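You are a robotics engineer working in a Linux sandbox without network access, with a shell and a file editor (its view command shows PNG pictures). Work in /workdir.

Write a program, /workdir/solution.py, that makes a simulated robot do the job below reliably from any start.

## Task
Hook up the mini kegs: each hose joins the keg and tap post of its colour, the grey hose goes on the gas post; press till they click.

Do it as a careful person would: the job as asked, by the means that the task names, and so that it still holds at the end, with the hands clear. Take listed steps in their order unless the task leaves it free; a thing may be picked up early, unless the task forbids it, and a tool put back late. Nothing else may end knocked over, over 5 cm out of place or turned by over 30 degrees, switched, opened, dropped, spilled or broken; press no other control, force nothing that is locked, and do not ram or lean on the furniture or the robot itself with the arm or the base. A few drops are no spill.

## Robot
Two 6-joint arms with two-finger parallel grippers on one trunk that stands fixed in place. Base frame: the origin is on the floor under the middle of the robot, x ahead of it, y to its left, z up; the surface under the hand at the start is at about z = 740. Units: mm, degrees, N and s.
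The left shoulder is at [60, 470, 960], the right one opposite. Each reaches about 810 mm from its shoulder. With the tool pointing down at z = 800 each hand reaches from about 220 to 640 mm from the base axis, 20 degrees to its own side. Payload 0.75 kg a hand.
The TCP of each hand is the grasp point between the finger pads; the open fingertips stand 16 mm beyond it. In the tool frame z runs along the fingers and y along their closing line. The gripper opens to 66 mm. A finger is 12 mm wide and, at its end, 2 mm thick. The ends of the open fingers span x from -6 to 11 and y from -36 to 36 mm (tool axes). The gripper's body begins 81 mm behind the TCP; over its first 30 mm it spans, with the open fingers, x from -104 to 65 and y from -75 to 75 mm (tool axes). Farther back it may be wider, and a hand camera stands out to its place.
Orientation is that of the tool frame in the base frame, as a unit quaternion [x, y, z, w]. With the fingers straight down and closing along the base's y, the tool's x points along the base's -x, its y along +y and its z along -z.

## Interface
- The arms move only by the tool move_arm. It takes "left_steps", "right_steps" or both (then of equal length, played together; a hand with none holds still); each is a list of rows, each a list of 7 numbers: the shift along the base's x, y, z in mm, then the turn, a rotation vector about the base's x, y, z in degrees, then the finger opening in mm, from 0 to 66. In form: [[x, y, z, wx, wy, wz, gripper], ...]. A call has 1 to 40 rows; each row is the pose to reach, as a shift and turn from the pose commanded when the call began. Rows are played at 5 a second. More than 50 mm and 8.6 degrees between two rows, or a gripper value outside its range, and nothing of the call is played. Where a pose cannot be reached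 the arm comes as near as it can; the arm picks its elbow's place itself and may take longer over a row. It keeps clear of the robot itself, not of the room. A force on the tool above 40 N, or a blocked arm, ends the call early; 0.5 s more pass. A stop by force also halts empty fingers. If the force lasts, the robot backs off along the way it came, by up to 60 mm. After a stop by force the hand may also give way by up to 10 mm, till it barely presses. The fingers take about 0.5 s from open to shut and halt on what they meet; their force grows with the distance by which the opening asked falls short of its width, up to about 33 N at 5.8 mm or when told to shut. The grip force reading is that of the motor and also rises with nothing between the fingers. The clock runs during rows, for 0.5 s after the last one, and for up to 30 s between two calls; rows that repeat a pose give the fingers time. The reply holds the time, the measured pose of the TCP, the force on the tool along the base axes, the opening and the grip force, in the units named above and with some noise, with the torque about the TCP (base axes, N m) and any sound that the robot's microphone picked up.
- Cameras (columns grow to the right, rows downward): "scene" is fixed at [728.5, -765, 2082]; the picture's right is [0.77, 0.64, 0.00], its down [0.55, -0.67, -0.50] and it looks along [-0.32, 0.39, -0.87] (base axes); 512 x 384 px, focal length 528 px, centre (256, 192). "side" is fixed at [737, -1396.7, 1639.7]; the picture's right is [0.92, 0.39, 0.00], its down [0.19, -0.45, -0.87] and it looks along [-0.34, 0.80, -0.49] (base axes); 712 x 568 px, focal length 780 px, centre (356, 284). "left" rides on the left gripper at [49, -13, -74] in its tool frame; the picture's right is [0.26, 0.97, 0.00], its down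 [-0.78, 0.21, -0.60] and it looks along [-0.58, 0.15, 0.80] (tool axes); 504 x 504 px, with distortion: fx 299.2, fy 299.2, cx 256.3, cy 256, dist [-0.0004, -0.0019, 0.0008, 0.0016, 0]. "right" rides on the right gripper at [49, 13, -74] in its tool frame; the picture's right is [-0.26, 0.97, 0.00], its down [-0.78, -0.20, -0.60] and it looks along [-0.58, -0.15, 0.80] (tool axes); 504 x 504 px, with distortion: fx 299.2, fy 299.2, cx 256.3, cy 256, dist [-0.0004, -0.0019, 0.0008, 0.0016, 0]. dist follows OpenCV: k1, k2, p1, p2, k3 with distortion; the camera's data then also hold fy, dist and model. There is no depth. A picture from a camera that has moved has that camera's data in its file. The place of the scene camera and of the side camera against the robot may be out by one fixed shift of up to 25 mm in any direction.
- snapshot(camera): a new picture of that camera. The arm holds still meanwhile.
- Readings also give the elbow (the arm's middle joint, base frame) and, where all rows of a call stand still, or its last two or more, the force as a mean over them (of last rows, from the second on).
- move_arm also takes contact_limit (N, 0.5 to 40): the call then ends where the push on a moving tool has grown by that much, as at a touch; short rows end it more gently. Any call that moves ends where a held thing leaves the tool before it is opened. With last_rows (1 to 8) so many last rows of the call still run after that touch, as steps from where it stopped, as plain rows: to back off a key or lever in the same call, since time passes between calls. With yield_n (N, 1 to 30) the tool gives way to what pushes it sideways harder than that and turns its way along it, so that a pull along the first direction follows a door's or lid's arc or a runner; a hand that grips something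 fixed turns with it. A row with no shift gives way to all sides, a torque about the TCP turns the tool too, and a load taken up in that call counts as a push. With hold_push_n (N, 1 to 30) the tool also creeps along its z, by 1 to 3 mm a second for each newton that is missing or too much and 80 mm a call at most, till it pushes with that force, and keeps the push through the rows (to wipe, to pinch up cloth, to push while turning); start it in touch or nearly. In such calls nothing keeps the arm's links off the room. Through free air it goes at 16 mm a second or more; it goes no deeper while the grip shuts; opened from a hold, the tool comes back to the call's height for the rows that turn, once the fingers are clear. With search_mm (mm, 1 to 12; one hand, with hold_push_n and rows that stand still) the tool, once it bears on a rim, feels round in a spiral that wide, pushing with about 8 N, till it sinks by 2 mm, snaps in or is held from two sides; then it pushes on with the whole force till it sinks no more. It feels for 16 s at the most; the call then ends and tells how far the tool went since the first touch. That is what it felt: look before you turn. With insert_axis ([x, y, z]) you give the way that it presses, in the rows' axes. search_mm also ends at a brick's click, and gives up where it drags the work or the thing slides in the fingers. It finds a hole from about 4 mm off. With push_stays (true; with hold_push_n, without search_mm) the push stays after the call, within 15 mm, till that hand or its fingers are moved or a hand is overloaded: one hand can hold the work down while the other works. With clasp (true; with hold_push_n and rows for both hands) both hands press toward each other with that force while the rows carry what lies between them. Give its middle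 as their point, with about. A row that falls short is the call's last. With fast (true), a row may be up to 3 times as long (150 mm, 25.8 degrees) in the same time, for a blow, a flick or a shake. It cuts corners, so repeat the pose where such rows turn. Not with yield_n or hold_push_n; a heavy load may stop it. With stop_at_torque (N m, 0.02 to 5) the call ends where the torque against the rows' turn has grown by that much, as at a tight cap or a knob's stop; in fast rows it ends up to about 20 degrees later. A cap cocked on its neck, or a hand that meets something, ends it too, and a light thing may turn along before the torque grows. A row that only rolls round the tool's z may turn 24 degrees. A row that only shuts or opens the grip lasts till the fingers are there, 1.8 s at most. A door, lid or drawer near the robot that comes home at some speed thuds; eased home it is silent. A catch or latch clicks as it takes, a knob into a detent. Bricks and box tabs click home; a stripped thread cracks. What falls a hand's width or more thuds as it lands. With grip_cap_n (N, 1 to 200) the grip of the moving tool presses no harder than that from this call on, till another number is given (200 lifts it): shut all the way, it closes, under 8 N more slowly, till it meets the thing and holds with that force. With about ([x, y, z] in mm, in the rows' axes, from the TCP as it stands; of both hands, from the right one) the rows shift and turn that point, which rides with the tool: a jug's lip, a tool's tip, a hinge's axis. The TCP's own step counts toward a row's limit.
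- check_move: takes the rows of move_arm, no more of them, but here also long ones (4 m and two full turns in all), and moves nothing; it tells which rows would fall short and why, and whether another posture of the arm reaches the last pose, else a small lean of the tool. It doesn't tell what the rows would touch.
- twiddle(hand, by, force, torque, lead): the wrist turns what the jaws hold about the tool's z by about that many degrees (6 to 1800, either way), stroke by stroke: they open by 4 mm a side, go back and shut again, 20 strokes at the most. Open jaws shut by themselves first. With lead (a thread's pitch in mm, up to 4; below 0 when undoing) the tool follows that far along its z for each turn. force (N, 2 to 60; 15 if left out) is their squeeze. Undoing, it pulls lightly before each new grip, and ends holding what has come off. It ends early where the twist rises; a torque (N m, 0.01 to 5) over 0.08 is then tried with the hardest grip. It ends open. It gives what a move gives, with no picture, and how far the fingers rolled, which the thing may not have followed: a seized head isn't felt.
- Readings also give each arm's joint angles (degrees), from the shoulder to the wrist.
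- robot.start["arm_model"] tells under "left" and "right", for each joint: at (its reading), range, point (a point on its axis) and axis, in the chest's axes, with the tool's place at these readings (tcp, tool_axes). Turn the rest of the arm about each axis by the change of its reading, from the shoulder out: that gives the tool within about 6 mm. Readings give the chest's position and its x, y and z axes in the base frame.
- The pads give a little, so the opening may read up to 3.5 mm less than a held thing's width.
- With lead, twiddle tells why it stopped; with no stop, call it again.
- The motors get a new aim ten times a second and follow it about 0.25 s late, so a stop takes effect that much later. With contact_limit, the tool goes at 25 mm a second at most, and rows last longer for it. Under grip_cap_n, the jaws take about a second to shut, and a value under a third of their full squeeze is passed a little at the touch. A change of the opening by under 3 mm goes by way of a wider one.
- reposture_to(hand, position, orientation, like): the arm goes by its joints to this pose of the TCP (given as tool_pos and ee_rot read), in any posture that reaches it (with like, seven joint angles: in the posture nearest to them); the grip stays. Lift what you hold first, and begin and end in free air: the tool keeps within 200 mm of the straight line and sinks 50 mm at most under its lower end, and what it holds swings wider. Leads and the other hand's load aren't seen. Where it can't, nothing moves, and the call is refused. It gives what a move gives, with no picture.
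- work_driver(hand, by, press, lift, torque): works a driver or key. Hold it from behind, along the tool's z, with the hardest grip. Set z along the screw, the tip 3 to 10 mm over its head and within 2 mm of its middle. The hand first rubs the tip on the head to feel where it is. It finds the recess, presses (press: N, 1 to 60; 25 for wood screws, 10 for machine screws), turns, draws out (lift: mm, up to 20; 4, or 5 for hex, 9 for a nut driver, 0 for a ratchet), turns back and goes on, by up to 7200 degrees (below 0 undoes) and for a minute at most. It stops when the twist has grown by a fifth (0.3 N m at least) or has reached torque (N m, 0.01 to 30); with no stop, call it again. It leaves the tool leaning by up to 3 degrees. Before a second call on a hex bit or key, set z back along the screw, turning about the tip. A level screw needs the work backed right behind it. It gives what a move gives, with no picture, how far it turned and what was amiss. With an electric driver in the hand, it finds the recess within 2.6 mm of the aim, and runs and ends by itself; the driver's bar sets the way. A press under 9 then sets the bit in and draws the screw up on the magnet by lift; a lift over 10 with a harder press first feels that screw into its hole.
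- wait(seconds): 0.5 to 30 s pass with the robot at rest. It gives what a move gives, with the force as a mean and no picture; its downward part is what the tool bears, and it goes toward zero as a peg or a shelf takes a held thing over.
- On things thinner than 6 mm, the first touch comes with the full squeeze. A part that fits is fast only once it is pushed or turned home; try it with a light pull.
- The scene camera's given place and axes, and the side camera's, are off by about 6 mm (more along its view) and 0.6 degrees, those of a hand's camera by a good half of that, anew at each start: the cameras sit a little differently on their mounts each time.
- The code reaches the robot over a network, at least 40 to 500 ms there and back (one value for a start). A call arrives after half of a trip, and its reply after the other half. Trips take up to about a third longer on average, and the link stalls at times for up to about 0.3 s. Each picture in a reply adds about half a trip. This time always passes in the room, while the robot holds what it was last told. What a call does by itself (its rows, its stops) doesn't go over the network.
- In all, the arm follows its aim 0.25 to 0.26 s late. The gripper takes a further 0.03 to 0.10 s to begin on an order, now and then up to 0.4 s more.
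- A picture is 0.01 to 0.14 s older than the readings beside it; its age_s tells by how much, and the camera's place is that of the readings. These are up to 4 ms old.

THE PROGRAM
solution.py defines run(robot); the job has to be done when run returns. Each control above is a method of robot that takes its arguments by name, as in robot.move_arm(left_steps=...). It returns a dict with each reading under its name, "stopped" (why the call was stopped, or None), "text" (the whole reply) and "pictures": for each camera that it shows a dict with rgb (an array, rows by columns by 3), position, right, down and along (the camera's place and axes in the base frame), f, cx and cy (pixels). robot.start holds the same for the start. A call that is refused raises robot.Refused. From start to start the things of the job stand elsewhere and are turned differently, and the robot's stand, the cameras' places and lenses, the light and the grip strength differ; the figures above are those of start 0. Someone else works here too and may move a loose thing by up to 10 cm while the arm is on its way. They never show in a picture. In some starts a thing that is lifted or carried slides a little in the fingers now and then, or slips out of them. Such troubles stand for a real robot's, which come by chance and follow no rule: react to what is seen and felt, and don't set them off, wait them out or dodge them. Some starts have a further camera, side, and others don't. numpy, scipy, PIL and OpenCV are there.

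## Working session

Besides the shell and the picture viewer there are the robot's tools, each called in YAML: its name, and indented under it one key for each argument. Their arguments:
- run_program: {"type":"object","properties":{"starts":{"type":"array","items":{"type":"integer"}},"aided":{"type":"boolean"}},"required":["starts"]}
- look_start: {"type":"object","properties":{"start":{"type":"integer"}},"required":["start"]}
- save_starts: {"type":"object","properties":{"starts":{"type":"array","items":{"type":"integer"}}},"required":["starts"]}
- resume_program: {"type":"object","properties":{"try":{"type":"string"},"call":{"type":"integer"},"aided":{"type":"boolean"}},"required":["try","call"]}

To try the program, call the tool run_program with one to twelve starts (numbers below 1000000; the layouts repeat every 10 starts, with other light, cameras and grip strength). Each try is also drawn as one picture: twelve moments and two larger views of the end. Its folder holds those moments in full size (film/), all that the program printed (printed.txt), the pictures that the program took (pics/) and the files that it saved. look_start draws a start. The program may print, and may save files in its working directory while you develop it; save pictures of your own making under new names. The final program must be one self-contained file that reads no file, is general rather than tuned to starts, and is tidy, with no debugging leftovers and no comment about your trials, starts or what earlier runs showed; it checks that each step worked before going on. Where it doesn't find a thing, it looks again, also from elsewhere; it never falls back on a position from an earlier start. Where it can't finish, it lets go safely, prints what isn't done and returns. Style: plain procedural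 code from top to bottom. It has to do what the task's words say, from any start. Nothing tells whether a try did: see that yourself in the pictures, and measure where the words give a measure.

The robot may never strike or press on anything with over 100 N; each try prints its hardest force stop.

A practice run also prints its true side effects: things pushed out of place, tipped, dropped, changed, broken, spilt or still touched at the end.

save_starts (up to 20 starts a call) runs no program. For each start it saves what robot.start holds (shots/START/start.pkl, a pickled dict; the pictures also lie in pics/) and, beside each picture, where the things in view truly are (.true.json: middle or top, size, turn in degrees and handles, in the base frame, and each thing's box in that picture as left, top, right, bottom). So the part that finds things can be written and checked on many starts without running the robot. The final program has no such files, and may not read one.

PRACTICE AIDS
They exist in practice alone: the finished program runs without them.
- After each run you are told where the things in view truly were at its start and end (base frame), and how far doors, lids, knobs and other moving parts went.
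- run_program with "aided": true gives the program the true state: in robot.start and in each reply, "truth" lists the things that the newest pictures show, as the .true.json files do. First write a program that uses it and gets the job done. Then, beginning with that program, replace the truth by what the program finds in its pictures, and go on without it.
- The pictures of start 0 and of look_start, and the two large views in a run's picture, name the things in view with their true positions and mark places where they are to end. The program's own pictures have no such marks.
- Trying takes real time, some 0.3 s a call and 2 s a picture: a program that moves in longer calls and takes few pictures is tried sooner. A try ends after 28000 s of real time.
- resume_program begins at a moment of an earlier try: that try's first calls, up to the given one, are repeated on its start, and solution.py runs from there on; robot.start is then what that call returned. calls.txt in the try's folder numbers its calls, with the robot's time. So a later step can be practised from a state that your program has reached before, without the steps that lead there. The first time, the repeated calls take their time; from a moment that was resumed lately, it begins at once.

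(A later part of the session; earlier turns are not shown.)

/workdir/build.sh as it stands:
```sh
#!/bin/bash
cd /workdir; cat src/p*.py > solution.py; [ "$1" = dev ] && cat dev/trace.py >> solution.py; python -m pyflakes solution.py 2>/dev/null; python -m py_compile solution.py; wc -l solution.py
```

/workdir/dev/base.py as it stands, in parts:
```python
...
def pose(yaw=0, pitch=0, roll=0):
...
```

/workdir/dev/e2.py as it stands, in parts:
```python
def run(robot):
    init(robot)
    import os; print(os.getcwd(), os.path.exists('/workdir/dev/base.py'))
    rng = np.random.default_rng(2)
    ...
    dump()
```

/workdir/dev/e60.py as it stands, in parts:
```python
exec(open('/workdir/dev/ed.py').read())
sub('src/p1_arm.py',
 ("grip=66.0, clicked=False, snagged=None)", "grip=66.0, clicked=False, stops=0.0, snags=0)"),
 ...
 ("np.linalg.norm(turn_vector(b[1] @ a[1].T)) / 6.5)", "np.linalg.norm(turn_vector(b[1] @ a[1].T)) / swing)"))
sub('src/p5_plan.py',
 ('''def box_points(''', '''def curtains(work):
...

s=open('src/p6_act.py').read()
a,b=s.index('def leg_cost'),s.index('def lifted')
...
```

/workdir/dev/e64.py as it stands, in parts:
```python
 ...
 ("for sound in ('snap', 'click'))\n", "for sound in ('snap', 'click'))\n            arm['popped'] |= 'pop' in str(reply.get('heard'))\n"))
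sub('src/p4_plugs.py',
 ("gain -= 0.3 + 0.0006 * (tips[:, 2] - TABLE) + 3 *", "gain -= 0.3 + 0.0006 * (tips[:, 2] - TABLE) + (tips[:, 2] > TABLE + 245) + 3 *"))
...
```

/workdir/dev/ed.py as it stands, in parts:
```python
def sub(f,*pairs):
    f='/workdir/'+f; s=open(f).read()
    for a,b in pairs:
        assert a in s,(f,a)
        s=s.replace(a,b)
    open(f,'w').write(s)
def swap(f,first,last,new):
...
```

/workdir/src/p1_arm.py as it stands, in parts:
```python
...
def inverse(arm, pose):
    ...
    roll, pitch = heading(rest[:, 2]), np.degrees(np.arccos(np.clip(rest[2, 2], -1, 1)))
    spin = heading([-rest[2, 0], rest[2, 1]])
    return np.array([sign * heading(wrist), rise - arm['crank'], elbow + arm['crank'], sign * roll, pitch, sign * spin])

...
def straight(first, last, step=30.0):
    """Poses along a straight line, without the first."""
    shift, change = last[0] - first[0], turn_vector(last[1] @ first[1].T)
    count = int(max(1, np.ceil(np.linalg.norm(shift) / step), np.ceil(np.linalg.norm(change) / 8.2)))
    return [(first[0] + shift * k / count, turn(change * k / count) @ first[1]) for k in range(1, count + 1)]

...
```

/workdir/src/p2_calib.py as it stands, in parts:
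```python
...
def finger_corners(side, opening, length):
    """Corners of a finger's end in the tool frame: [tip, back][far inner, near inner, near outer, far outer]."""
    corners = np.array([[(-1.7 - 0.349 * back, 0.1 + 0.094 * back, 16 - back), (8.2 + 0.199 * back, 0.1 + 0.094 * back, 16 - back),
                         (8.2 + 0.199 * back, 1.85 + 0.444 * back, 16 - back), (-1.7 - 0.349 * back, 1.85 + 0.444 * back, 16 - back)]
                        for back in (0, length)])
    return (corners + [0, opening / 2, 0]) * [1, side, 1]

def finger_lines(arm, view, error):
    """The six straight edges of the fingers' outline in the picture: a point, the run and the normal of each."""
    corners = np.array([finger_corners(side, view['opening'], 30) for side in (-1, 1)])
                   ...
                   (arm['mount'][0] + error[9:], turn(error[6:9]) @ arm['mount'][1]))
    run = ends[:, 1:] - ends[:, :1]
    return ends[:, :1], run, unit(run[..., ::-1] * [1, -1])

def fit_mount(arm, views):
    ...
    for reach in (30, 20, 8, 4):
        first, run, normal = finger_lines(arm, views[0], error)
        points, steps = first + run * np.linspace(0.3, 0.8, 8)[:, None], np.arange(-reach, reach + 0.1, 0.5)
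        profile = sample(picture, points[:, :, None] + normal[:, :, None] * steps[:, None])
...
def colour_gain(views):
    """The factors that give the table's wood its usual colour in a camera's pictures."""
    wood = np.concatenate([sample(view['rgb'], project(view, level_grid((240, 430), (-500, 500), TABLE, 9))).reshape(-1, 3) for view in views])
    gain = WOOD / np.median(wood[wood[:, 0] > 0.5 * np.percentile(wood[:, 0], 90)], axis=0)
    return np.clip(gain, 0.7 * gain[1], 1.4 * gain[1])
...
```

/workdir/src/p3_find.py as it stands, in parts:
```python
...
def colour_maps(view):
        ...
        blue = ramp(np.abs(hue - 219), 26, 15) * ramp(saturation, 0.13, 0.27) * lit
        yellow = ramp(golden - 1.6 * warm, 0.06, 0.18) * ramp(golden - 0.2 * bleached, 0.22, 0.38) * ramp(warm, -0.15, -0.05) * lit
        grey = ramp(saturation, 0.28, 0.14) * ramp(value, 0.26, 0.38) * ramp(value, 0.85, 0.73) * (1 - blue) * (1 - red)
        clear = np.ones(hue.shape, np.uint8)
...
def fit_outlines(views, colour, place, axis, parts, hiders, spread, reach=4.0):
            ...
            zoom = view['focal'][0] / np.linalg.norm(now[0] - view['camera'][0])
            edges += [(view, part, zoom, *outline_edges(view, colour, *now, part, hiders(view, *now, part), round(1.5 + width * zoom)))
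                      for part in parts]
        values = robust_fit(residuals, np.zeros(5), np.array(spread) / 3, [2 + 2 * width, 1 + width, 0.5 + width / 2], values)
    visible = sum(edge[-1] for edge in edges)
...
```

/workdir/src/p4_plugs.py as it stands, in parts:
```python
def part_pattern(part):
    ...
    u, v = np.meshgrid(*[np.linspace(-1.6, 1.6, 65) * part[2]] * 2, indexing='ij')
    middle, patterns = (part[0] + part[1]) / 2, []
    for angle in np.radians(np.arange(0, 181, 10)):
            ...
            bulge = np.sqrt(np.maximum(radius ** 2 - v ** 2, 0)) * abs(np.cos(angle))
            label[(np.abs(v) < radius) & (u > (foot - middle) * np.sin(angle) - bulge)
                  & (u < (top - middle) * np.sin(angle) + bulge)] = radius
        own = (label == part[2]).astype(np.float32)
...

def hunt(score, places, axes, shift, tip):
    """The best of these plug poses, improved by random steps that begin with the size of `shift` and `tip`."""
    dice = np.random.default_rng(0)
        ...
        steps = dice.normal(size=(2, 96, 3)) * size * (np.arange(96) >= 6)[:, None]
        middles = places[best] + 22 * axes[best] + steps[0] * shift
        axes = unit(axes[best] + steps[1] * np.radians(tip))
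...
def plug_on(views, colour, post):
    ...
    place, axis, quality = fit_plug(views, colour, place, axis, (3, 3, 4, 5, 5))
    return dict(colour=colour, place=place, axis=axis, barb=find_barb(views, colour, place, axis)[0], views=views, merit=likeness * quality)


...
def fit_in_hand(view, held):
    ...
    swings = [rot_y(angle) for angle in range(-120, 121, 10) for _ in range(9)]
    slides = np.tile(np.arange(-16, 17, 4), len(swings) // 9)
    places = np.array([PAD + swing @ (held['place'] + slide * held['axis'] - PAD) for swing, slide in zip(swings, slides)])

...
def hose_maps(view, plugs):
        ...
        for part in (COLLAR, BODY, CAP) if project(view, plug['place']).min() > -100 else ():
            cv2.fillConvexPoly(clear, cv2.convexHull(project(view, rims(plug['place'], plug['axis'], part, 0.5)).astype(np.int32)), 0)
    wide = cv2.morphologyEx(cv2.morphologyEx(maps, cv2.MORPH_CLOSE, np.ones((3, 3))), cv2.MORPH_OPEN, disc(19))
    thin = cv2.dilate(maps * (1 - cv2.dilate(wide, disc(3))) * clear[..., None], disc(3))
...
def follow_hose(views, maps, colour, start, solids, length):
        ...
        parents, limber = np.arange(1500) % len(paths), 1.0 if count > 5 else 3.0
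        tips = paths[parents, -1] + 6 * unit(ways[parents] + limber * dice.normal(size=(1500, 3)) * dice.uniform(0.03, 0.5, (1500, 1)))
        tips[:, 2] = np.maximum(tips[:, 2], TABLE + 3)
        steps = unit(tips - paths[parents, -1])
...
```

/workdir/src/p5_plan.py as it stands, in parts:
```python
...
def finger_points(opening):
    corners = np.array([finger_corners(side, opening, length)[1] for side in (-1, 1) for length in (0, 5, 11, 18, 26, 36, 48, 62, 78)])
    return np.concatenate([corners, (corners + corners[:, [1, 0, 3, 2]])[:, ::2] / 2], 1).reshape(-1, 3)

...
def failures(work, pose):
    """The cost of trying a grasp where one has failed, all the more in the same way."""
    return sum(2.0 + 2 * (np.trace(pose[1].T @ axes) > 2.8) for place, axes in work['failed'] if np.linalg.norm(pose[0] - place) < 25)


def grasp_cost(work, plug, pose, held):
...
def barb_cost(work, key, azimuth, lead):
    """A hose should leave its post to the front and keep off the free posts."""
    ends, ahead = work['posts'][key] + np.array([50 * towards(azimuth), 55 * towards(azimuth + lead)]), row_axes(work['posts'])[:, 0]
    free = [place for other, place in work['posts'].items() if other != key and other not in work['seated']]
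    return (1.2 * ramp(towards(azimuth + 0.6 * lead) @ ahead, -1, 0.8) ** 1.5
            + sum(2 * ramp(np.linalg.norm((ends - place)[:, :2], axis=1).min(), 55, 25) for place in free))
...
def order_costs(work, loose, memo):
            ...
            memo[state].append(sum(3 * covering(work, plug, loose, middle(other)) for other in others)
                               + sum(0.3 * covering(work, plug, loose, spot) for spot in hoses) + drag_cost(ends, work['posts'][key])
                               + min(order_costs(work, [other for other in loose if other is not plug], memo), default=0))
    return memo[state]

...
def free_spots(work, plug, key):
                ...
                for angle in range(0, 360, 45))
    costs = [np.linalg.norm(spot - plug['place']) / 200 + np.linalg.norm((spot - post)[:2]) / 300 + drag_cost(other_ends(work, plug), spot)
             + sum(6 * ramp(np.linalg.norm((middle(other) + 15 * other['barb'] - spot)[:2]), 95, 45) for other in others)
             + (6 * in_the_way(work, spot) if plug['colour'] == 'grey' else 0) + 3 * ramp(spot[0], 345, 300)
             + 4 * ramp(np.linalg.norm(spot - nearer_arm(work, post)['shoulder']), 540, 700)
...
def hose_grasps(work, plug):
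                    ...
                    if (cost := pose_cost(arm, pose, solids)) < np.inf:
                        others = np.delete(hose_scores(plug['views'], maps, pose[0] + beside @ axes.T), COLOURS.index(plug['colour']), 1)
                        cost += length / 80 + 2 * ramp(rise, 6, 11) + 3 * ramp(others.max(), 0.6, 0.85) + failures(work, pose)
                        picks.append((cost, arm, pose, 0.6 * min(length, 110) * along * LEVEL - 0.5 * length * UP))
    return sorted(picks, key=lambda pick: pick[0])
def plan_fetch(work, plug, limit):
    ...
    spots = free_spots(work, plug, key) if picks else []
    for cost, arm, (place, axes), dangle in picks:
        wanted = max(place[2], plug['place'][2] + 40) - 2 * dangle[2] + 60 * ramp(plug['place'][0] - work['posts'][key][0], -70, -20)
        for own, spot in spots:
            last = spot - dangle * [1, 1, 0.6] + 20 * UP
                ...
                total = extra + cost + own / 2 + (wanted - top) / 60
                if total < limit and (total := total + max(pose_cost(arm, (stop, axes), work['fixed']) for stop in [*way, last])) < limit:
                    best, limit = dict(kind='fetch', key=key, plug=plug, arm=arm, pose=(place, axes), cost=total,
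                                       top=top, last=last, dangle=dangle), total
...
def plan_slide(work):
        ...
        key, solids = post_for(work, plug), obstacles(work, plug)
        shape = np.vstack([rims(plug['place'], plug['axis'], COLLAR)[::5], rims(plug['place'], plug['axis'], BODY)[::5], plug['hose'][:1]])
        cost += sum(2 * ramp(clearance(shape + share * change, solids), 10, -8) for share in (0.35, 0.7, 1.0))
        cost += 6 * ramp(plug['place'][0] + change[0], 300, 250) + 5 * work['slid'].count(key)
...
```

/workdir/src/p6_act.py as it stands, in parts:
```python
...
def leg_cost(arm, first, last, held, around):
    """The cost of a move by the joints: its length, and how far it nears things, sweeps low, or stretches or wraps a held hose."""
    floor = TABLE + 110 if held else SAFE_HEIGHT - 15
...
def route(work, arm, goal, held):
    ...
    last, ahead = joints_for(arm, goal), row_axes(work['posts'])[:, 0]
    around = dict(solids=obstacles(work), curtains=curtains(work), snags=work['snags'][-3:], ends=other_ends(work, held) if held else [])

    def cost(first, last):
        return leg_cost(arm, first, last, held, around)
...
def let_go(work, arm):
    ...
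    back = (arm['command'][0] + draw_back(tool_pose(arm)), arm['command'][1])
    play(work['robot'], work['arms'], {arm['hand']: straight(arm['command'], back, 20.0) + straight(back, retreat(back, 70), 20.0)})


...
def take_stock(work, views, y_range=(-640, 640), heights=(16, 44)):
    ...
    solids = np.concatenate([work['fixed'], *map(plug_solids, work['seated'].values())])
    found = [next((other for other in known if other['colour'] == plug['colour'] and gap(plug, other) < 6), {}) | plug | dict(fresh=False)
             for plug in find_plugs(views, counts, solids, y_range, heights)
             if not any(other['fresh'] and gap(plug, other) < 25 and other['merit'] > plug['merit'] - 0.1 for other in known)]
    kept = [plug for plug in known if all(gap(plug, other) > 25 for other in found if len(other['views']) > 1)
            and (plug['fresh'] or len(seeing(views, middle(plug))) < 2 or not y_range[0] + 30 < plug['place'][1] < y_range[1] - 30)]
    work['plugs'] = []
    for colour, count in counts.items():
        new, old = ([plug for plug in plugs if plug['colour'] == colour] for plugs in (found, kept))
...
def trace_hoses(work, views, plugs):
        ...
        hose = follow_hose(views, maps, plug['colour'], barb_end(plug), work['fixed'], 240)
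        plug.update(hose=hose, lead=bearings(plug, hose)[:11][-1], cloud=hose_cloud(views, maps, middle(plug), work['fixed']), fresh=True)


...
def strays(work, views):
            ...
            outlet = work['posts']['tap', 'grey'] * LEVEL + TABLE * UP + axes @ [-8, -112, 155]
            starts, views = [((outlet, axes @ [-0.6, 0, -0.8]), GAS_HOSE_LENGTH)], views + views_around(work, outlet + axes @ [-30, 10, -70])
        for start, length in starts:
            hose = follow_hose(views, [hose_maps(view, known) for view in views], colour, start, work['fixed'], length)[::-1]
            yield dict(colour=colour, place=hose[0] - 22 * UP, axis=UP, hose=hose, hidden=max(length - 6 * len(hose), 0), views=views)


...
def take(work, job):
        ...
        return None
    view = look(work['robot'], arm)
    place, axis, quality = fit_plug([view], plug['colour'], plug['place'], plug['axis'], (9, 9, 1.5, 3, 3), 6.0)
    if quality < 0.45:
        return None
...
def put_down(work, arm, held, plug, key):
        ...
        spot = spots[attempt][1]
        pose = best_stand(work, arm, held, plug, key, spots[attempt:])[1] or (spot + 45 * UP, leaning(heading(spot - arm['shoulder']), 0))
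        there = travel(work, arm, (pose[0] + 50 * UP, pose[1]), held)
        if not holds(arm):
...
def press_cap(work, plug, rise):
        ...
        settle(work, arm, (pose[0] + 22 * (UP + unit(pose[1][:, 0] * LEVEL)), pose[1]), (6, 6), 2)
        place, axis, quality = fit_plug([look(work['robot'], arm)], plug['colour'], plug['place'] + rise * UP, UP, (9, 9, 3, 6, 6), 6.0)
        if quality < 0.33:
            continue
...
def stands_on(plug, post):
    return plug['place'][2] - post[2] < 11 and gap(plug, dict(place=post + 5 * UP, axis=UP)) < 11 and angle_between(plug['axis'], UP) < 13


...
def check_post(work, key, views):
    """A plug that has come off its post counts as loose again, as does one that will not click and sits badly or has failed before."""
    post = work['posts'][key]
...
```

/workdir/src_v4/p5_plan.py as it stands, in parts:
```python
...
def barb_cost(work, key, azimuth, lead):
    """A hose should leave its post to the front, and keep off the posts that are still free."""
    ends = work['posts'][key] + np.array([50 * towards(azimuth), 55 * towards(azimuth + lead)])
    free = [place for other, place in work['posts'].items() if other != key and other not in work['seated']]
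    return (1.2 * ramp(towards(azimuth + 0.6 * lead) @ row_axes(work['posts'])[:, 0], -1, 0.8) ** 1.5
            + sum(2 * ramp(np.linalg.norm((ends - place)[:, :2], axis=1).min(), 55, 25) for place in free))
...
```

```bash
cd /workdir && cp -r src src_v8 && cat > /tmp/e.py <<'EOF'
import sys; sys.path.insert(0,'/workdir/dev')
from ed import *
sub('src/p1_arm.py',
("""    spin = heading([-rest[2, 0], rest[2, 1]])
    return np.array([sign * heading(wrist), rise - arm['crank'], elbow + arm['crank'], sign * roll, pitch, sign * spin])""",
"""    last = heading([-rest[2, 0], rest[2, 1]])
    return np.array([sign * heading(wrist), rise - arm['crank'], elbow + arm['crank'], sign * roll, pitch, sign * last])"""),
("""    shift, change = last[0] - first[0], turn_vector(last[1] @ first[1].T)
    count = int(max(1, np.ceil(np.linalg.norm(shift) / step), np.ceil(np.linalg.norm(change) / 8.2)))
    return [(first[0] + shift * k / count,""",
"""    move, change = last[0] - first[0], turn_vector(last[1] @ first[1].T)
    count = int(max(1, np.ceil(np.linalg.norm(move) / step), np.ceil(np.linalg.norm(change) / 8.2)))
    return [(first[0] + move * k / count,"""))
sub('src/p2_calib.py',
("""    corners = np.array([[(-1.7 - 0.349 * back, 0.1 + 0.094 * back, 16 - back), (8.2 + 0.199 * back, 0.1 + 0.094 * back, 16 - back),
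                         (8.2 + 0.199 * back, 1.85 + 0.444 * back, 16 - back), (-1.7 - 0.349 * back, 1.85 + 0.444 * back, 16 - back)]
                        for back in (0, length)])
    return (corners + [0, opening / 2, 0]) * [1, side, 1]""",
"""    tip = np.array([(-1.7, 0.1, 16), (8.2, 0.1, 16), (8.2, 1.85, 16), (-1.7, 1.85, 16)])
    taper = np.array([(-0.349, 0.094, -1), (0.199, 0.094, -1), (0.199, 0.444, -1), (-0.349, 0.444, -1)])
    return (np.array([tip, tip + length * taper]) + [0, opening / 2, 0]) * [1, side, 1]"""),
("a point, the run and the normal of each", "a point, the span and the normal of each"),
("""    run = ends[:, 1:] - ends[:, :1]
    return ends[:, :1], run, unit(run[..., ::-1] * [1, -1])""",
"""    span = ends[:, 1:] - ends[:, :1]
    return ends[:, :1], span, unit(span[..., ::-1] * [1, -1])"""),
("first, run, normal = finger_lines", "first, span, normal = finger_lines"),
("first + run * np.linspace", "first + span * np.linspace"),
("""    wood = np.concatenate([sample(view['rgb'], project(view, level_grid((240, 430), (-500, 500), TABLE, 9))).reshape(-1, 3) for view in views])
""", """    table = level_grid((240, 430), (-500, 500), TABLE, 9).reshape(-1, 3)
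    wood = np.concatenate([sample(view['rgb'], project(view, table)) for view in views])
"""))
sub('src/p3_find.py',
("""        yellow = ramp(golden - 1.6 * warm, 0.06, 0.18) * ramp(golden - 0.2 * bleached, 0.22, 0.38) * ramp(warm, -0.15, -0.05) * lit
""", """        yellow = (ramp(golden - 1.6 * warm, 0.06, 0.18) * ramp(golden - 0.2 * bleached, 0.22, 0.38)
                  * ramp(warm, -0.15, -0.05) * lit)
"""),
("""            edges += [(view, part, zoom, *outline_edges(view, colour, *now, part, hiders(view, *now, part), round(1.5 + width * zoom)))
                      for part in parts]
""", """            for part in parts:
                found = outline_edges(view, colour, *now, part, hiders(view, *now, part), round(1.5 + width * zoom))
                edges.append((view, part, zoom, *found))
"""))
sub('src/p4_plugs.py',
("""    middle, patterns = (part[0] + part[1]) / 2, []""", """    centre, patterns = (part[0] + part[1]) / 2, []"""),
("(foot - middle) * np.sin", "(foot - centre) * np.sin"), ("(top - middle) * np.sin", "(top - centre) * np.sin"),
("def hunt(score, places, axes, shift, tip):", "def hunt(score, places, axes, move, tip):"),
("with the size of `shift` and `tip`", "with the size of `move` and `tip`"),
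("steps[0] * shift", "steps[0] * move"),
("""    return dict(colour=colour, place=place, axis=axis, barb=find_barb(views, colour, place, axis)[0], views=views, merit=likeness * quality)
""", """    barb = find_barb(views, colour, place, axis)[0]
    return dict(colour=colour, place=place, axis=axis, barb=barb, views=views, merit=likeness * quality)
"""),
("""    slides = np.tile(np.arange(-16, 17, 4), len(swings) // 9)
    places = np.array([PAD + swing @ (held['place'] + slide * held['axis'] - PAD) for swing, slide in zip(swings, slides)])""",
"""    slips = np.tile(np.arange(-16, 17, 4), len(swings) // 9)
    places = np.array([PAD + swing @ (held['place'] + slip * held['axis'] - PAD) for swing, slip in zip(swings, slips)])"""),
("""            cv2.fillConvexPoly(clear, cv2.convexHull(project(view, rims(plug['place'], plug['axis'], part, 0.5)).astype(np.int32)), 0)
""", """            outline = project(view, rims(plug['place'], plug['axis'], part, 0.5))
            cv2.fillConvexPoly(clear, cv2.convexHull(outline.astype(np.int32)), 0)
"""),
("""        tips = paths[parents, -1] + 6 * unit(ways[parents] + limber * dice.normal(size=(1500, 3)) * dice.uniform(0.03, 0.5, (1500, 1)))
""", """        bends = limber * dice.normal(size=(1500, 3)) * dice.uniform(0.03, 0.5, (1500, 1))
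        tips = paths[parents, -1] + 6 * unit(ways[parents] + bends)
"""))
sub('src/p5_plan.py',
("""    corners = np.array([finger_corners(side, opening, length)[1] for side in (-1, 1) for length in (0, 5, 11, 18, 26, 36, 48, 62, 78)])
""", """    lengths = (0, 5, 11, 18, 26, 36, 48, 62, 78)
    corners = np.array([finger_corners(side, opening, length)[1] for side in (-1, 1) for length in lengths])
"""),
("""    return sum(2.0 + 2 * (np.trace(pose[1].T @ axes) > 2.8) for place, axes in work['failed'] if np.linalg.norm(pose[0] - place) < 25)
""", """    return sum(2.0 + 2 * (np.trace(pose[1].T @ axes) > 2.8)
               for place, axes in work['failed'] if np.linalg.norm(pose[0] - place) < 25)
"""),
("""    ends, ahead = work['posts'][key] + np.array([50 * towards(azimuth), 55 * towards(azimuth + lead)]), row_axes(work['posts'])[:, 0]
""", """    ends = work['posts'][key] + np.array([50 * towards(azimuth), 55 * towards(azimuth + lead)])
"""),
("ramp(towards(azimuth + 0.6 * lead) @ ahead, -1, 0.8)", "ramp(towards(azimuth + 0.6 * lead) @ row_axes(work['posts'])[:, 0], -1, 0.8)"),
("""                               + sum(0.3 * covering(work, plug, loose, spot) for spot in hoses) + drag_cost(ends, work['posts'][key])
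""", """                               + sum(0.3 * covering(work, plug, loose, spot) for spot in hoses)
                               + drag_cost(ends, work['posts'][key])
"""),
("""    costs = [np.linalg.norm(spot - plug['place']) / 200 + np.linalg.norm((spot - post)[:2]) / 300 + drag_cost(other_ends(work, plug), spot)
""", """    costs = [np.linalg.norm(spot - plug['place']) / 200 + np.linalg.norm((spot - post)[:2]) / 300
             + drag_cost(other_ends(work, plug), spot)
"""),
("""                        others = np.delete(hose_scores(plug['views'], maps, pose[0] + beside @ axes.T), COLOURS.index(plug['colour']), 1)
                        cost += length / 80 + 2 * ramp(rise, 6, 11) + 3 * ramp(others.max(), 0.6, 0.85) + failures(work, pose)
""", """                        hoses = hose_scores(plug['views'], maps, pose[0] + beside @ axes.T)
                        other = np.delete(hoses, COLOURS.index(plug['colour']), 1).max()
                        cost += length / 80 + 2 * ramp(rise, 6, 11) + 3 * ramp(other, 0.6, 0.85) + failures(work, pose)
"""),
("""    for cost, arm, (place, axes), dangle in picks:
        wanted = max(place[2], plug['place'][2] + 40) - 2 * dangle[2] + 60 * ramp(plug['place'][0] - work['posts'][key][0], -70, -20)
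""", """    behind = ramp(plug['place'][0] - work['posts'][key][0], -70, -20)
    for cost, arm, (place, axes), dangle in picks:
        wanted = max(place[2], plug['place'][2] + 40) - 2 * dangle[2] + 60 * behind
"""),
("""                if total < limit and (total := total + max(pose_cost(arm, (stop, axes), work['fixed']) for stop in [*way, last])) < limit:
""", """                if total < limit:
                    total += max(pose_cost(arm, (stop, axes), work['fixed']) for stop in [*way, last])
                if total < limit:
"""),
("""        shape = np.vstack([rims(plug['place'], plug['axis'], COLLAR)[::5], rims(plug['place'], plug['axis'], BODY)[::5], plug['hose'][:1]])
""", """        shape = np.vstack([*(rims(plug['place'], plug['axis'], part)[::5] for part in (COLLAR, BODY)), plug['hose'][:1]])
"""))
sub('src/p6_act.py',
('''    """The cost of a move by the joints: its length, and how far it nears things, sweeps low, or stretches or wraps a held hose."""''',
 '''    """The cost of a move by the joints: its length, and whether it nears things, sweeps low, or stretches or wraps a hose."""'''),
("""    around = dict(solids=obstacles(work), curtains=curtains(work), snags=work['snags'][-3:], ends=other_ends(work, held) if held else [])
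""", """    around = dict(solids=obstacles(work), curtains=curtains(work), snags=work['snags'][-3:],
                  ends=other_ends(work, held) if held else [])
"""),
("""    play(work['robot'], work['arms'], {arm['hand']: straight(arm['command'], back, 20.0) + straight(back, retreat(back, 70), 20.0)})
""", """    path = straight(arm['command'], back, 20.0) + straight(back, retreat(back, 70), 20.0)
    play(work['robot'], work['arms'], {arm['hand']: path})
"""),
("""    found = [next((other for other in known if other['colour'] == plug['colour'] and gap(plug, other) < 6), {}) | plug | dict(fresh=False)
             for plug in find_plugs(views, counts, solids, y_range, heights)
             if not any(other['fresh'] and gap(plug, other) < 25 and other['merit'] > plug['merit'] - 0.1 for other in known)]
""", """    found = []
    for plug in find_plugs(views, counts, solids, y_range, heights):
        if not any(other['fresh'] and gap(plug, other) < 25 and other['merit'] > plug['merit'] - 0.1 for other in known):
            before = next((other for other in known if other['colour'] == plug['colour'] and gap(plug, other) < 6), {})
            found.append(before | plug | dict(fresh=False))
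"""),
("""    kept = [plug for plug in known if all(gap(plug, other) > 25 for other in found if len(other['views']) > 1)
            and (plug['fresh'] or len(seeing(views, middle(plug))) < 2 or not y_range[0] + 30 < plug['place'][1] < y_range[1] - 30)]
""", """    kept = [plug for plug in known if all(gap(plug, other) > 25 for other in found if len(other['views']) > 1)
            and (plug['fresh'] or len(seeing(views, middle(plug))) < 2
                 or not y_range[0] + 30 < plug['place'][1] < y_range[1] - 30)]
"""),
("""        plug.update(hose=hose, lead=bearings(plug, hose)[:11][-1], cloud=hose_cloud(views, maps, middle(plug), work['fixed']), fresh=True)
""", """        cloud = hose_cloud(views, maps, middle(plug), work['fixed'])
        plug.update(hose=hose, lead=bearings(plug, hose)[:11][-1], cloud=cloud, fresh=True)
"""),
("""            starts, views = [((outlet, axes @ [-0.6, 0, -0.8]), GAS_HOSE_LENGTH)], views + views_around(work, outlet + axes @ [-30, 10, -70])
""", """            starts = [((outlet, axes @ [-0.6, 0, -0.8]), GAS_HOSE_LENGTH)]
            views = views + views_around(work, outlet + axes @ [-30, 10, -70])
"""),
("""            yield dict(colour=colour, place=hose[0] - 22 * UP, axis=UP, hose=hose, hidden=max(length - 6 * len(hose), 0), views=views)
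""", """            hidden = max(length - 6 * len(hose), 0)
            yield dict(colour=colour, place=hose[0] - 22 * UP, axis=UP, hose=hose, hidden=hidden, views=views)
"""),
("""        pose = best_stand(work, arm, held, plug, key, spots[attempt:])[1] or (spot + 45 * UP, leaning(heading(spot - arm['shoulder']), 0))
""", """        pose = (best_stand(work, arm, held, plug, key, spots[attempt:])[1]
                or (spot + 45 * UP, leaning(heading(spot - arm['shoulder']), 0)))
"""),
("""        place, axis, quality = fit_plug([look(work['robot'], arm)], plug['colour'], plug['place'] + rise * UP, UP, (9, 9, 3, 6, 6), 6.0)
""", """        view = look(work['robot'], arm)
        place, axis, quality = fit_plug([view], plug['colour'], plug['place'] + rise * UP, UP, (9, 9, 3, 6, 6), 6.0)
"""),
("""    return plug['place'][2] - post[2] < 11 and gap(plug, dict(place=post + 5 * UP, axis=UP)) < 11 and angle_between(plug['axis'], UP) < 13
""", """    return (plug['place'][2] - post[2] < 11 and gap(plug, dict(place=post + 5 * UP, axis=UP)) < 11
            and angle_between(plug['axis'], UP) < 13)
"""),
('''    """A plug that has come off its post counts as loose again, as does one that will not click and sits badly or has failed before."""''',
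 '''    """Look at a post and press its plug home if need be. One that is off, or badly on and will not click, is loose again."""'''))
EOF
python /tmp/e.py && ./build.sh && python dev/lint.py | grep -v "{'part'}$"; for f in src/p*.py; do awk -v f=$f 'length>130 {print f":"FNR": "$0}' $f; done; ./build.sh dev
```

```text
2052 solution.py
unused top []
src/p6_act.py:22:             cost += np.max(np.linalg.norm((points - shapes[k])[:, :2], axis=1) * (clearances(points, around['curtains']) < 0)) / 60
src/p6_act.py:186:     work['plugs'].append(dict(colour=plug['colour'], place=left['place'], axis=left['axis'], barb=left['barb'], views=[], fresh=False))
2155 solution.py
```

```bash
cd /workdir && cat > /tmp/e.py <<'EOF'
import sys; sys.path.insert(0,'/workdir/dev')
from ed import *
sub('src/p6_act.py',
("""            cost += np.max(np.linalg.norm((points - shapes[k])[:, :2], axis=1) * (clearances(points, around['curtains']) < 0)) / 60
""", """            inside = clearances(points, around['curtains']) < 0
            cost += np.max(np.linalg.norm((points - shapes[k])[:, :2], axis=1) * inside) / 60
"""),
("""    work['plugs'].append(dict(colour=plug['colour'], place=left['place'], axis=left['axis'], barb=left['barb'], views=[], fresh=False))
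""", """    work['plugs'].append(dict(colour=plug['colour'], place=left['place'], axis=left['axis'], barb=left['barb'],
                              views=[], fresh=False))
"""))
EOF
python /tmp/e.py && ./build.sh dev
```

```text
2157 solution.py
```

run_program:
  starts: [230,240,250,260,270,280]
  aided: true

```text
start 230: the program crashed; ended at 2601 s after 1427 calls; force stops 0; side effects: keg hose red a is still touched; picture: runs/057_start230/film.png
truly, at the start (base frame, mm): yellow hose middle [305.0, -104.0, 753.0]; yellow hose plug middle [301.0, 207.0, 763.0], turned -25.0 degrees; yellow hose plug middle [304.0, -352.0, 763.0], turned 31.0 degrees; red hose middle [299.0, 1.0, 757.0]; red hose plug middle [313.0, 250.0, 762.0], turned -124.0 degrees; red hose plug middle [320.0, -308.0, 763.0], turned 160.0 degrees; blue hose middle [407.0, -65.0, 752.0]; blue hose plug middle [379.0, 185.0, 762.0], turned 120.0 degrees; blue hose plug middle [377.0, -372.0, 764.0], turned 159.0 degrees; grey gas hose middle [432.0, -476.0, 806.0]; grey hose plug middle [347.0, -365.0, 766.0], turned 57.0 degrees
truly, at the end (base frame, mm): yellow hose middle [415.0, -143.0, 869.0]; yellow hose plug middle [483.0, 86.0, 941.0], turned -30.0 degrees; yellow hose plug middle [481.0, -308.0, 845.0], turned -126.0 degrees; red hose middle [388.0, -165.0, 828.0]; red hose plug middle [481.0, -43.0, 940.0], turned -57.0 degrees; red hose plug middle [480.0, -170.0, 845.0], turned -93.0 degrees; blue hose middle [398.0, -13.0, 844.0]; blue hose plug middle [483.0, 216.0, 941.0], turned -30.0 degrees; blue hose plug middle [480.0, -240.0, 845.0], turned -90.0 degrees; grey gas hose middle [451.0, -415.0, 833.0]; grey hose plug middle [481.0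, -378.0, 844.0], turned -121.0 degrees
Traceback (most recent call last):
  File "solution.py", line 2157, in run
    if capped: raise RuntimeError('cap')
               ^^^^^^^^^^^^^^^^^^^^^^^^^
RuntimeError: cap

start 240: the program ran to its end; ended at 1043 s after 529 calls; force stops 0; side effects: none; picture: runs/057_start240/film.png
truly, at the start (base frame, mm): yellow hose middle [305.0, -104.0, 753.0]; yellow hose plug middle [301.0, 207.0, 763.0], turned -25.0 degrees; yellow hose plug middle [304.0, -352.0, 763.0], turned 31.0 degrees; red hose middle [299.0, 1.0, 757.0]; red hose plug middle [313.0, 250.0, 762.0], turned -124.0 degrees; red hose plug middle [320.0, -308.0, 763.0], turned 160.0 degrees; blue hose middle [407.0, -65.0, 752.0]; blue hose plug middle [379.0, 185.0, 762.0], turned 120.0 degrees; blue hose plug middle [377.0, -372.0, 764.0], turned 159.0 degrees; grey gas hose middle [432.0, -476.0, 806.0]; grey hose plug middle [347.0, -365.0, 766.0], turned 57.0 degrees
truly, at the end (base frame, mm): yellow hose middle [394.0, -86.0, 864.0]; yellow hose plug middle [481.0, 93.0, 941.0], turned -133.0 degrees; yellow hose plug middle [485.0, -305.0, 845.0], turned 179.0 degrees; red hose middle [400.0, -121.0, 835.0]; red hose plug middle [483.0, -43.0, 941.0], turned -30.0 degrees; red hose plug middle [481.0, -167.0, 845.0], turned -126.0 degrees; blue hose middle [398.0, -15.0, 847.0]; blue hose plug middle [483.0, 216.0, 941.0], turned -29.0 degrees; blue hose plug middle [480.0, -241.0, 845.0], turned -88.0 degrees; grey gas hose middle [451.0, -479.0, 839.0]; grey hose plug middle [486.0, -384.0, 846.0], turned 12.0 degrees
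All plugs have clicked home.

start 250: the program ran to its end; ended at 908 s after 540 calls; force stops 1, the hardest at 41 N; side effects: none; picture: runs/057_start250/film.png
truly, at the start (base frame, mm): yellow hose middle [305.0, -104.0, 753.0]; yellow hose plug middle [301.0, 207.0, 763.0], turned -25.0 degrees; yellow hose plug middle [304.0, -352.0, 763.0], turned 31.0 degrees; red hose middle [299.0, 1.0, 757.0]; red hose plug middle [313.0, 250.0, 762.0], turned -124.0 degrees; red hose plug middle [320.0, -308.0, 763.0], turned 160.0 degrees; blue hose middle [407.0, -65.0, 752.0]; blue hose plug middle [379.0, 185.0, 762.0], turned 120.0 degrees; blue hose plug middle [377.0, -372.0, 764.0], turned 159.0 degrees; grey gas hose middle [432.0, -476.0, 806.0]; grey hose plug middle [347.0, -365.0, 766.0], turned 57.0 degrees
truly, at the end (base frame, mm): yellow hose middle [445.0, -137.0, 872.0]; yellow hose plug middle [480.0, 90.0, 941.0], turned -93.0 degrees; yellow hose plug middle [480.0, -309.0, 845.0], turned -103.0 degrees; red hose middle [390.0, -154.0, 845.0]; red hose plug middle [481.0, -38.0, 941.0], turned -117.0 degrees; red hose plug middle [481.0, -166.0, 845.0], turned -137.0 degrees; blue hose middle [399.0, 16.0, 844.0]; blue hose plug middle [484.0, 216.0, 941.0], turned -14.0 degrees; blue hose plug middle [482.0, -237.0, 845.0], turned -134.0 degrees; grey gas hose middle [483.0, -381.0, 867.0]; grey hose plug middle [482.0, -377.0, 845.0], turned -129.0 degrees
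All plugs have clicked home.

start 260: the program ran to its end; ended at 997 s after 514 calls; force stops 0; side effects: none; picture: runs/057_start260/film.png
truly, at the start (base frame, mm): yellow hose middle [305.0, -104.0, 753.0]; yellow hose plug middle [301.0, 207.0, 763.0], turned -25.0 degrees; yellow hose plug middle [304.0, -352.0, 763.0], turned 31.0 degrees; red hose middle [299.0, 1.0, 757.0]; red hose plug middle [313.0, 250.0, 762.0], turned -124.0 degrees; red hose plug middle [320.0, -308.0, 763.0], turned 160.0 degrees; blue hose middle [407.0, -65.0, 752.0]; blue hose plug middle [379.0, 185.0, 762.0], turned 120.0 degrees; blue hose plug middle [377.0, -372.0, 764.0], turned 159.0 degrees; grey gas hose middle [432.0, -476.0, 806.0]; grey hose plug middle [347.0, -365.0, 766.0], turned 57.0 degrees
truly, at the end (base frame, mm): yellow hose middle [411.0, -107.0, 849.0]; yellow hose plug middle [480.0, 92.0, 941.0], turned -117.0 degrees; yellow hose plug middle [482.0, -307.0, 845.0], turned -132.0 degrees; red hose middle [360.0, -123.0, 845.0]; red hose plug middle [480.0, -38.0, 941.0], turned -107.0 degrees; red hose plug middle [482.0, -166.0, 845.0], turned -143.0 degrees; blue hose middle [399.0, -18.0, 850.0]; blue hose plug middle [484.0, 215.0, 941.0], turned -10.0 degrees; blue hose plug middle [480.0, -240.0, 845.0], turned -88.0 degrees; grey gas hose middle [441.0, -464.0, 827.0]; grey hose plug middle [481.0, -384.0, 845.0], turned -41.0 degrees
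All plugs have clicked home.

start 270: the program ran to its end; ended at 1584 s after 772 calls; force stops 1, the hardest at 40 N; side effects: none; picture: runs/057_start270/film.png
truly, at the start (base frame, mm): yellow hose middle [305.0, -104.0, 753.0]; yellow hose plug middle [301.0, 207.0, 763.0], turned -25.0 degrees; yellow hose plug middle [304.0, -352.0, 763.0], turned 31.0 degrees; red hose middle [299.0, 1.0, 757.0]; red hose plug middle [313.0, 250.0, 762.0], turned -124.0 degrees; red hose plug middle [320.0, -308.0, 763.0], turned 160.0 degrees; blue hose middle [407.0, -65.0, 752.0]; blue hose plug middle [379.0, 185.0, 762.0], turned 120.0 degrees; blue hose plug middle [377.0, -372.0, 764.0], turned 159.0 degrees; grey gas hose middle [432.0, -476.0, 806.0]; grey hose plug middle [347.0, -365.0, 766.0], turned 57.0 degrees
truly, at the end (base frame, mm): yellow hose middle [418.0, -133.0, 851.0]; yellow hose plug middle [481.0, 86.0, 941.0], turned -46.0 degrees; yellow hose plug middle [481.0, -308.0, 846.0], turned -121.0 degrees; red hose middle [400.0, -125.0, 822.0]; red hose plug middle [482.0, -44.0, 941.0], turned -36.0 degrees; red hose plug middle [481.0, -168.0, 845.0], turned -123.0 degrees; blue hose middle [413.0, -12.0, 841.0]; blue hose plug middle [484.0, 216.0, 941.0], turned -13.0 degrees; blue hose plug middle [480.0, -240.0, 845.0], turned -90.0 degrees; grey gas hose middle [451.0, -425.0, 827.0]; grey hose plug middle [480.0, -379.0, 845.0], turned -102.0 degrees
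All plugs have clicked home.

start 280: the program ran to its end; ended at 599 s after 319 calls; force stops 10, the hardest at 48 N; side effects: keg hose red is still touched; picture: runs/057_start280/film.png
truly, at the start (base frame, mm): yellow hose middle [305.0, -104.0, 753.0]; yellow hose plug middle [301.0, 207.0, 763.0], turned -25.0 degrees; yellow hose plug middle [304.0, -352.0, 763.0], turned 31.0 degrees; red hose middle [299.0, 1.0, 757.0]; red hose plug middle [313.0, 250.0, 762.0], turned -124.0 degrees; red hose plug middle [320.0, -308.0, 763.0], turned 160.0 degrees; blue hose middle [407.0, -65.0, 752.0]; blue hose plug middle [379.0, 185.0, 762.0], turned 120.0 degrees; blue hose plug middle [377.0, -372.0, 764.0], turned 159.0 degrees; grey gas hose middle [432.0, -476.0, 806.0]; grey hose plug middle [347.0, -365.0, 766.0], turned 57.0 degrees
truly, at the end (base frame, mm): yellow hose middle [402.0, -53.0, 810.0]; yellow hose plug middle [480.0, 89.0, 941.0], turned -76.0 degrees; yellow hose plug middle [365.0, -235.0, 756.0], turned 34.0 degrees; red hose middle [337.0, -161.0, 934.0]; red hose plug middle [481.0, -44.0, 943.0], turned -44.0 degrees; red hose plug middle [383.0, -206.0, 928.0], turned 30.0 degrees; blue hose middle [417.0, 11.0, 828.0]; blue hose plug middle [484.0, 216.0, 941.0], turned -13.0 degrees; blue hose plug middle [482.0, -237.0, 845.0], turned -134.0 degrees; grey gas hose middle [427.0, -465.0, 802.0]; grey hose plug middle [328.0, -369.0, 757.0], turned 113.0 degrees
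yellow tap: not hooked up; grey tap: not hooked up
```

```bash
cd /workdir; cat dev/story.sh; dev/story.sh 057_start280 | cut -c1-210
```

```text
#!/bin/bash
grep -E "JOB|TUG|PRESS|CAP|LEFT|LOST|FETCHED|!|SEARCH|take FAILED|BACKED|SHED" /workdir/runs/$1*/dbg.txt | grep -v "JOB.*FETCH" | awk -v a=${2:-0} -v b=${3:-9999} '$1>=a && $1<=b' | sed -E 's/JOB [0-9.]+s //; s/(PRESS [a-zA-Z]+ b[-0-9]+|CAP [a-zA-Z]+ [0-9]+).*/\1/; s/\.[0-9]([] ])/\1/g; s/ +/ /g; s/(FETCHED.*) lean.*top [0-9]+ (\[[^]]*\]).*/\1 to \2/; s/[(),\x27]//g' | cut -c1-${4:-120}
 98 WRENCH tap red right 26 0 0 0 0 red[ 314 -315 763] t2 b70 m0.48 -160 26 0 0 0
 161 TUG True [7 7 7 7 7 7 6 5 6 5 5 6 5 5 5 5 4 4 4 3 -3] [23.0 23]
 173 LEFT yel[335 108 764] t1 b176 m0.00
 201 PRESS ok b135
 247 SEAT keg blue left 27 30 0 0 0 blu[375 181 762] t1 b27 m0.50 
 285 PRESS ok b-105
 299 SEAT keg yellow left 27 -20 345 0 2 yel[318 123 765] t7 b114 m0.51 
 352 PRESS ok b-165
 390 SEAT tap blue right 26 0 345 0 0 blu[ 384 -336 762] t1 b89 m0.51 
 421 PRESS ok b135
 443 SEAT keg red left 26 45 30 0 2 red[308 183 768] t33 b167 m0.58 
 478 PRESS ok b-90
 532 FETCHED tap yellow right 12 hidden None at [355 -95 758] to [ 387 -208 797]
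 533 ! [right] row 5 right hand: 48 N None [ 373 -211 915] 64.2
 535 BACKED right [ 396 -208 880] stops 1.0
 537 ! [right] row 7 right hand: 48 N None [ 374 -188 913] 64.9
 539 BACKED right [ 395 -207 885] stops 2.0
 545 ! [right] None pop [ 306 -218 930] 65.0
 562 ! [right] row 4 right hand: 40 N None [ 345 -197 909. ] 64.7
 563 BACKED right [ 344 -196 910] stops 2.8
 563 SHED right
 565 ! [right] row 4 right hand: 40 N None [ 345 -195 923] 64.8
 566 BACKED right [ 343. -195 910] stops 3.8
 568 ! [right] row 3 right hand: 40 N None [ 343 -196 912] 63.5
 569 BACKED right [ 343 -196. 909] stops 4.8
 570 ! [right] row 4 right hand: 40 N None [ 344 -195 915] 63.6
 572 BACKED right [ 343 -195 908] stops 5.8
 581 ! [right] row 9 right hand: 40 N None [ 343 -189 902] 65.0
 583 BACKED right [ 342 -190 914] stops 6.7
 583 SHED right
 586 ! [right] row 14 right hand: 40 N None [ 342 -180 970] 64.9
 589 BACKED right [ 340 -187 919] stops 7.7
 592 ! [right] row 9 right hand: 40 N None [ 343 -193 912] 64.8
 593 BACKED right [ 342 -190 915] stops 8.7
 596 ! [right] row 14 right hand: 40 N None [ 343 -180 970] 64.3
 599 BACKED right [ 340 -188 919] stops 9.7
 599 SHED right
```

```bash
cd /workdir && awk '$1>=440 && $1<=566' runs/057_start280/dbg.txt | cut -c1-220; ls runs/057_start280/
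```

```text
 443  stock 0.7s [59, 60, 61] red[308 183 768] t33 b167 m0.58 | all 3
 443   hoses red n41 lead48 w91 c87;
 443 JOB 1.7s SEAT keg red left (26, 45, 30, 0) 2.8 red[308 183 768] t33 b167 m0.58   
 449   refit #62 [-1.3  0.2 -0.5] q0.90
 457   grip 23.0
 459   hand #63 open23.0 pad[-1.1  0.7 27.5] lean45 roll-1.1 q0.78 0.94
 466   hand #64 open23.1 pad[-0.9  1.1 27.5] lean46 roll-1.4 q0.89 0.93
 466   post [-0.4 -0.7  0.6] q0.60
 478   PRESS ok b-90 7/4N<6,t5> 6/13N<6,t5> 5/18N<4,t4> 0/19N<0,t2>* -0/-3N<0,t1> [0.2 1. ] n8
 495  stock 0.4s [65, 66, 67] yel[ 318 -114  758] t104 b122 m0.38 | all 2
 495   hoses yel n41 lead23 w22 c483;
 495 JOB 0.8s FETCH tap yellow right (array([355.7, -95.1, 758.1]), np.float64(927.5247419739932), array([ 387.8, -208.7,  797.2])) 12.6 yel[ 318 -114  758] t104 b122 m0.38   
 516   settle off [-0.5 -1.8 -4.1] (2, 1.2)
 517   grip 4.9
 518   settle off [-2.7  8.4 11.5] (99, 99)
 519   draw [355.7 -95.1 927.5] off [   4.8   -7.3 -166.1] 4.8 [ 4.2  5.4 -2.3]
 526   draw [ 387.8 -208.7  761.5] off [-3.5  6.7 -0.6] 4.8 [ 4.9  9.4 -5.6]
 528   draw [ 384.3 -202.   797.2] off [ 3.5 -8.5 -0.9] 4.7 [ 0.2  0.5 -8.5]
 532  FETCHED ('tap', 'yellow') right 12.6 hidden None at [355.7 -95.1 758.1] lean 0 top 928 [ 387.8 -208.7  797.2] [-36.7 -23.3 -62. ]
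 533     ! ['right'] row 5 (right hand):  48 N  None  [ 373.3 -211.3  915.3] 64.2
 535   BACKED right [ 396.7 -208.6  880.6] stops 1.0
 535   travel FAILED [ 378.  -144.3  985.3] [ 396.7 -208.6  880.6]
 537     ! ['right'] row 7 (right hand):  48 N  None  [ 374.1 -188.6  913.8] 64.9
 539   BACKED right [ 395.1 -207.4  885.7] stops 2.0
 545     ! ['right'] None pop  [ 306.7 -218.7  930.8] 65.0
 562     ! ['right'] row 4 (right hand):  40 N  None  [ 345.5 -197.7  909. ] 64.7
 563   BACKED right [ 344.4 -196.3  910.5] stops 2.8
 563   travel FAILED [ 341.3 -207.4  920. ] [ 344.4 -196.3  910.5]
 563 SHED right
 563   travel FAILED [ 357.4 -157.9  974.7] [ 344.4 -196.3  910.5]
 565     ! ['right'] row 4 (right hand):  40 N  None  [ 345.5 -195.1  923.4] 64.8
 566   BACKED right [ 343.  -195.6  910.7] stops 3.8
 566   travel FAILED [ 400.2 -198.8  966.4] [ 343.  -195.6  910.7]
calls.txt
dbg.txt
film
film.png
pics
printed.txt
solution.py
stop533.jpg
stop536.jpg
stop544.jpg
stop562.jpg
stop565.jpg
stop567.jpg
stop570.jpg
stop581.jpg
stop586.jpg
stop591.jpg
stop596.jpg
views.pkl
```

```bash
cd /workdir && dev/story.sh 057_start230 0 9999 110
```

```text
 103 WRENCH tap red right 26 0 0 0 0 red[ 314 -316 762] t2 b69 m0.55 -160 26 0 0 0
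 167 TUG True [9 8 10 12 8 11 14 15 17 19 14 19 19 21 -1 3 4 4 3 -3] [22.6 22]
 180 LEFT yel[357 87 763] t1 b-35 m0.00
 202 PRESS ok b165
 248 STAND tap grey right 26 0 0 0 4 gre[ 337 -368 763] t8 b-27 m0.22 
 273 LEFT gre[ 350 -462 763] t0 b1 m0.00
 282 STAND tap grey right 26 0 0 0 6 gre[ 354 -447 760] t5 b-4 m0.16 
 289 take FAILED
 303 SEAT keg yellow left 27 30 15 0 1 yel[342 83 763] t1 b27 m0.58 
 338 PRESS ok b-120
 360 SEAT tap yellow right 8 -55 195 0 7 yel[ 347 -243 754] t95 b88 m0.43 
 388 take FAILED
 419 SEAT keg red left 7 -70 180 0 8 red[334 190 755] t94 b-98 m0.47 
 451 PRESS MISS b179
 466 PRESS MISS b178
 486 PRESS ON b178
 519 CAP False 9
 538 CAP False 11
 538 SEAT keg red right 27 30 180 0 0 red[487 -51 951] t17 b-165 m0.39 
 570 PRESS ON b-180
 630 CAP False 7
 701 CAP False 6
 713 SEAT tap blue right 26 0 180 0 0 blu[ 399 -444 761] t0 b95 m0.51 
 745 PRESS ok b180
 782 SEAT keg blue left 27 15 0 0 0 blu[371 142 761] t0 b19 m0.52 
 815 PRESS ok b-119
 836 SEAT keg red right 27 30 180 0 0 red[486 -56 955] t3 b-115 m0.21 
 856 take FAILED
 865 SEAT keg red right 27 30 180 0 4 red[486 -56 954] t2 b-172 m0.21 
 876 take FAILED
 928 FETCHED tap yellow right 12 hidden None at [ 359. -155 756] to [ 331 -250 808. ]
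 943 STAND tap yellow right 7 90 345 0 13 yel[ 366 -338 754] t95 b115 m0.63 
 988 LEFT yel[ 341 -218 755] t90 b116 m0.00
 997 SEAT tap yellow right 8 -55 195 0 12 yel[ 324 -204 756] t89 b-102 m0.38 
1019 take FAILED
1033 SEAT keg red right 8 -55 105 0 7 red[485 -55 955] t1 b-171 m0.20 
1062 take FAILED
1090 SEAT keg red right 27 30 165 -12 5 red[485 -52 950] t1 b-122 m0.18 
1105 ! [right] row 4 right hand: the held thing left the tool snap TEXT [ 476 -48 1005] 0.0
1105 LOST red[483 -53 762] t0 b-122 m0.00
1226 CAP False 3
1226 SEARCHED
1226 SEAT keg red right 27 30 180 -12 4 red[485 -45 944] t3 b-139 m0.40 
1245 ! [right] row 4 right hand: the held thing left the tool None [ 479 -42 1003] 0.1
1245 LOST red[484 -47 762] t0 b-139 m0.00
1365 CAP False 3
1365 SEARCHED
1416 FETCHED tap yellow right 14 hidden None at [ 336 -207 791] to [ 355 -295 781. ]
1434 SEAT tap yellow right 9 -45 165 0 9 yel[ 362 -327 755] t90 b-53 m0.43 
1455 take FAILED
1514 SEARCHED
1538 SEAT tap yellow right 26 45 0 0 8 yel[ 377 -328 755] t90 b138 m0.44 
1579 PRESS ON b130
1601 CAP True 4
1640 FETCHED tap grey right 10 hidden None at [ 318 -454 786] to [ 337 -425 775]
1650 SEAT tap grey right 8 -55 165 0 11 gre[ 348 -411 753] t95 b-91 m0.34 
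1670 take FAILED
1681 SEAT tap grey right 7 70 0 0 10 gre[ 345 -401 759] t75 b-61 m0.22 
1691 take FAILED
1776 CAP False 3
1913 CAP False 3
1913 SEARCHED
1966 FETCHED tap grey right 14 hidden None at [ 356 -475 766] to [ 405 -385 791]
1976 JOB None [gre[ 450 -212 754] t102 b149 m0.14]
2023 SEARCHED
2085 FETCHED tap grey right 16 hidden 0 at [ 346 -358 795. ] to [ 334 -343 775]
2143 SEARCHED
2217 FETCHED tap grey right 19 hidden 0 at [ 336 -377 767] to [ 358 -343 781. ]
2233 SEAT tap grey right 7 -70 195 0 12 gre[ 337 -336 753] t97 b-80 m0.33 
2277 PRESS ok b156
2373 CAP False 3
2507 CAP False 3
2507 SEARCHED
```

```bash
cd /workdir && python -c "
import cv2,numpy as np
ims=[cv2.imread('runs/057_start280/stop%d.jpg'%t) for t in (533,544,562,596)]
print(ims[0].shape)
ims=[cv2.resize(i[90:290,140:380],None,fx=2.6,fy=2.6,interpolation=cv2.INTER_CUBIC) for i in ims]
cv2.imwrite('v/a.png',np.vstack([np.hstack(ims[:2]),np.hstack(ims[2:])]))"; ls runs/057_start280/film | head -20
```

```text
(384, 512, 3)
00_0s.png
01_34s.png
02_98s.png
03_133s.png
04_166s.png
05_222s.png
06_312s.png
07_398s.png
08_495s.png
09_545s.png
10_581s.png
11_599s.png
```

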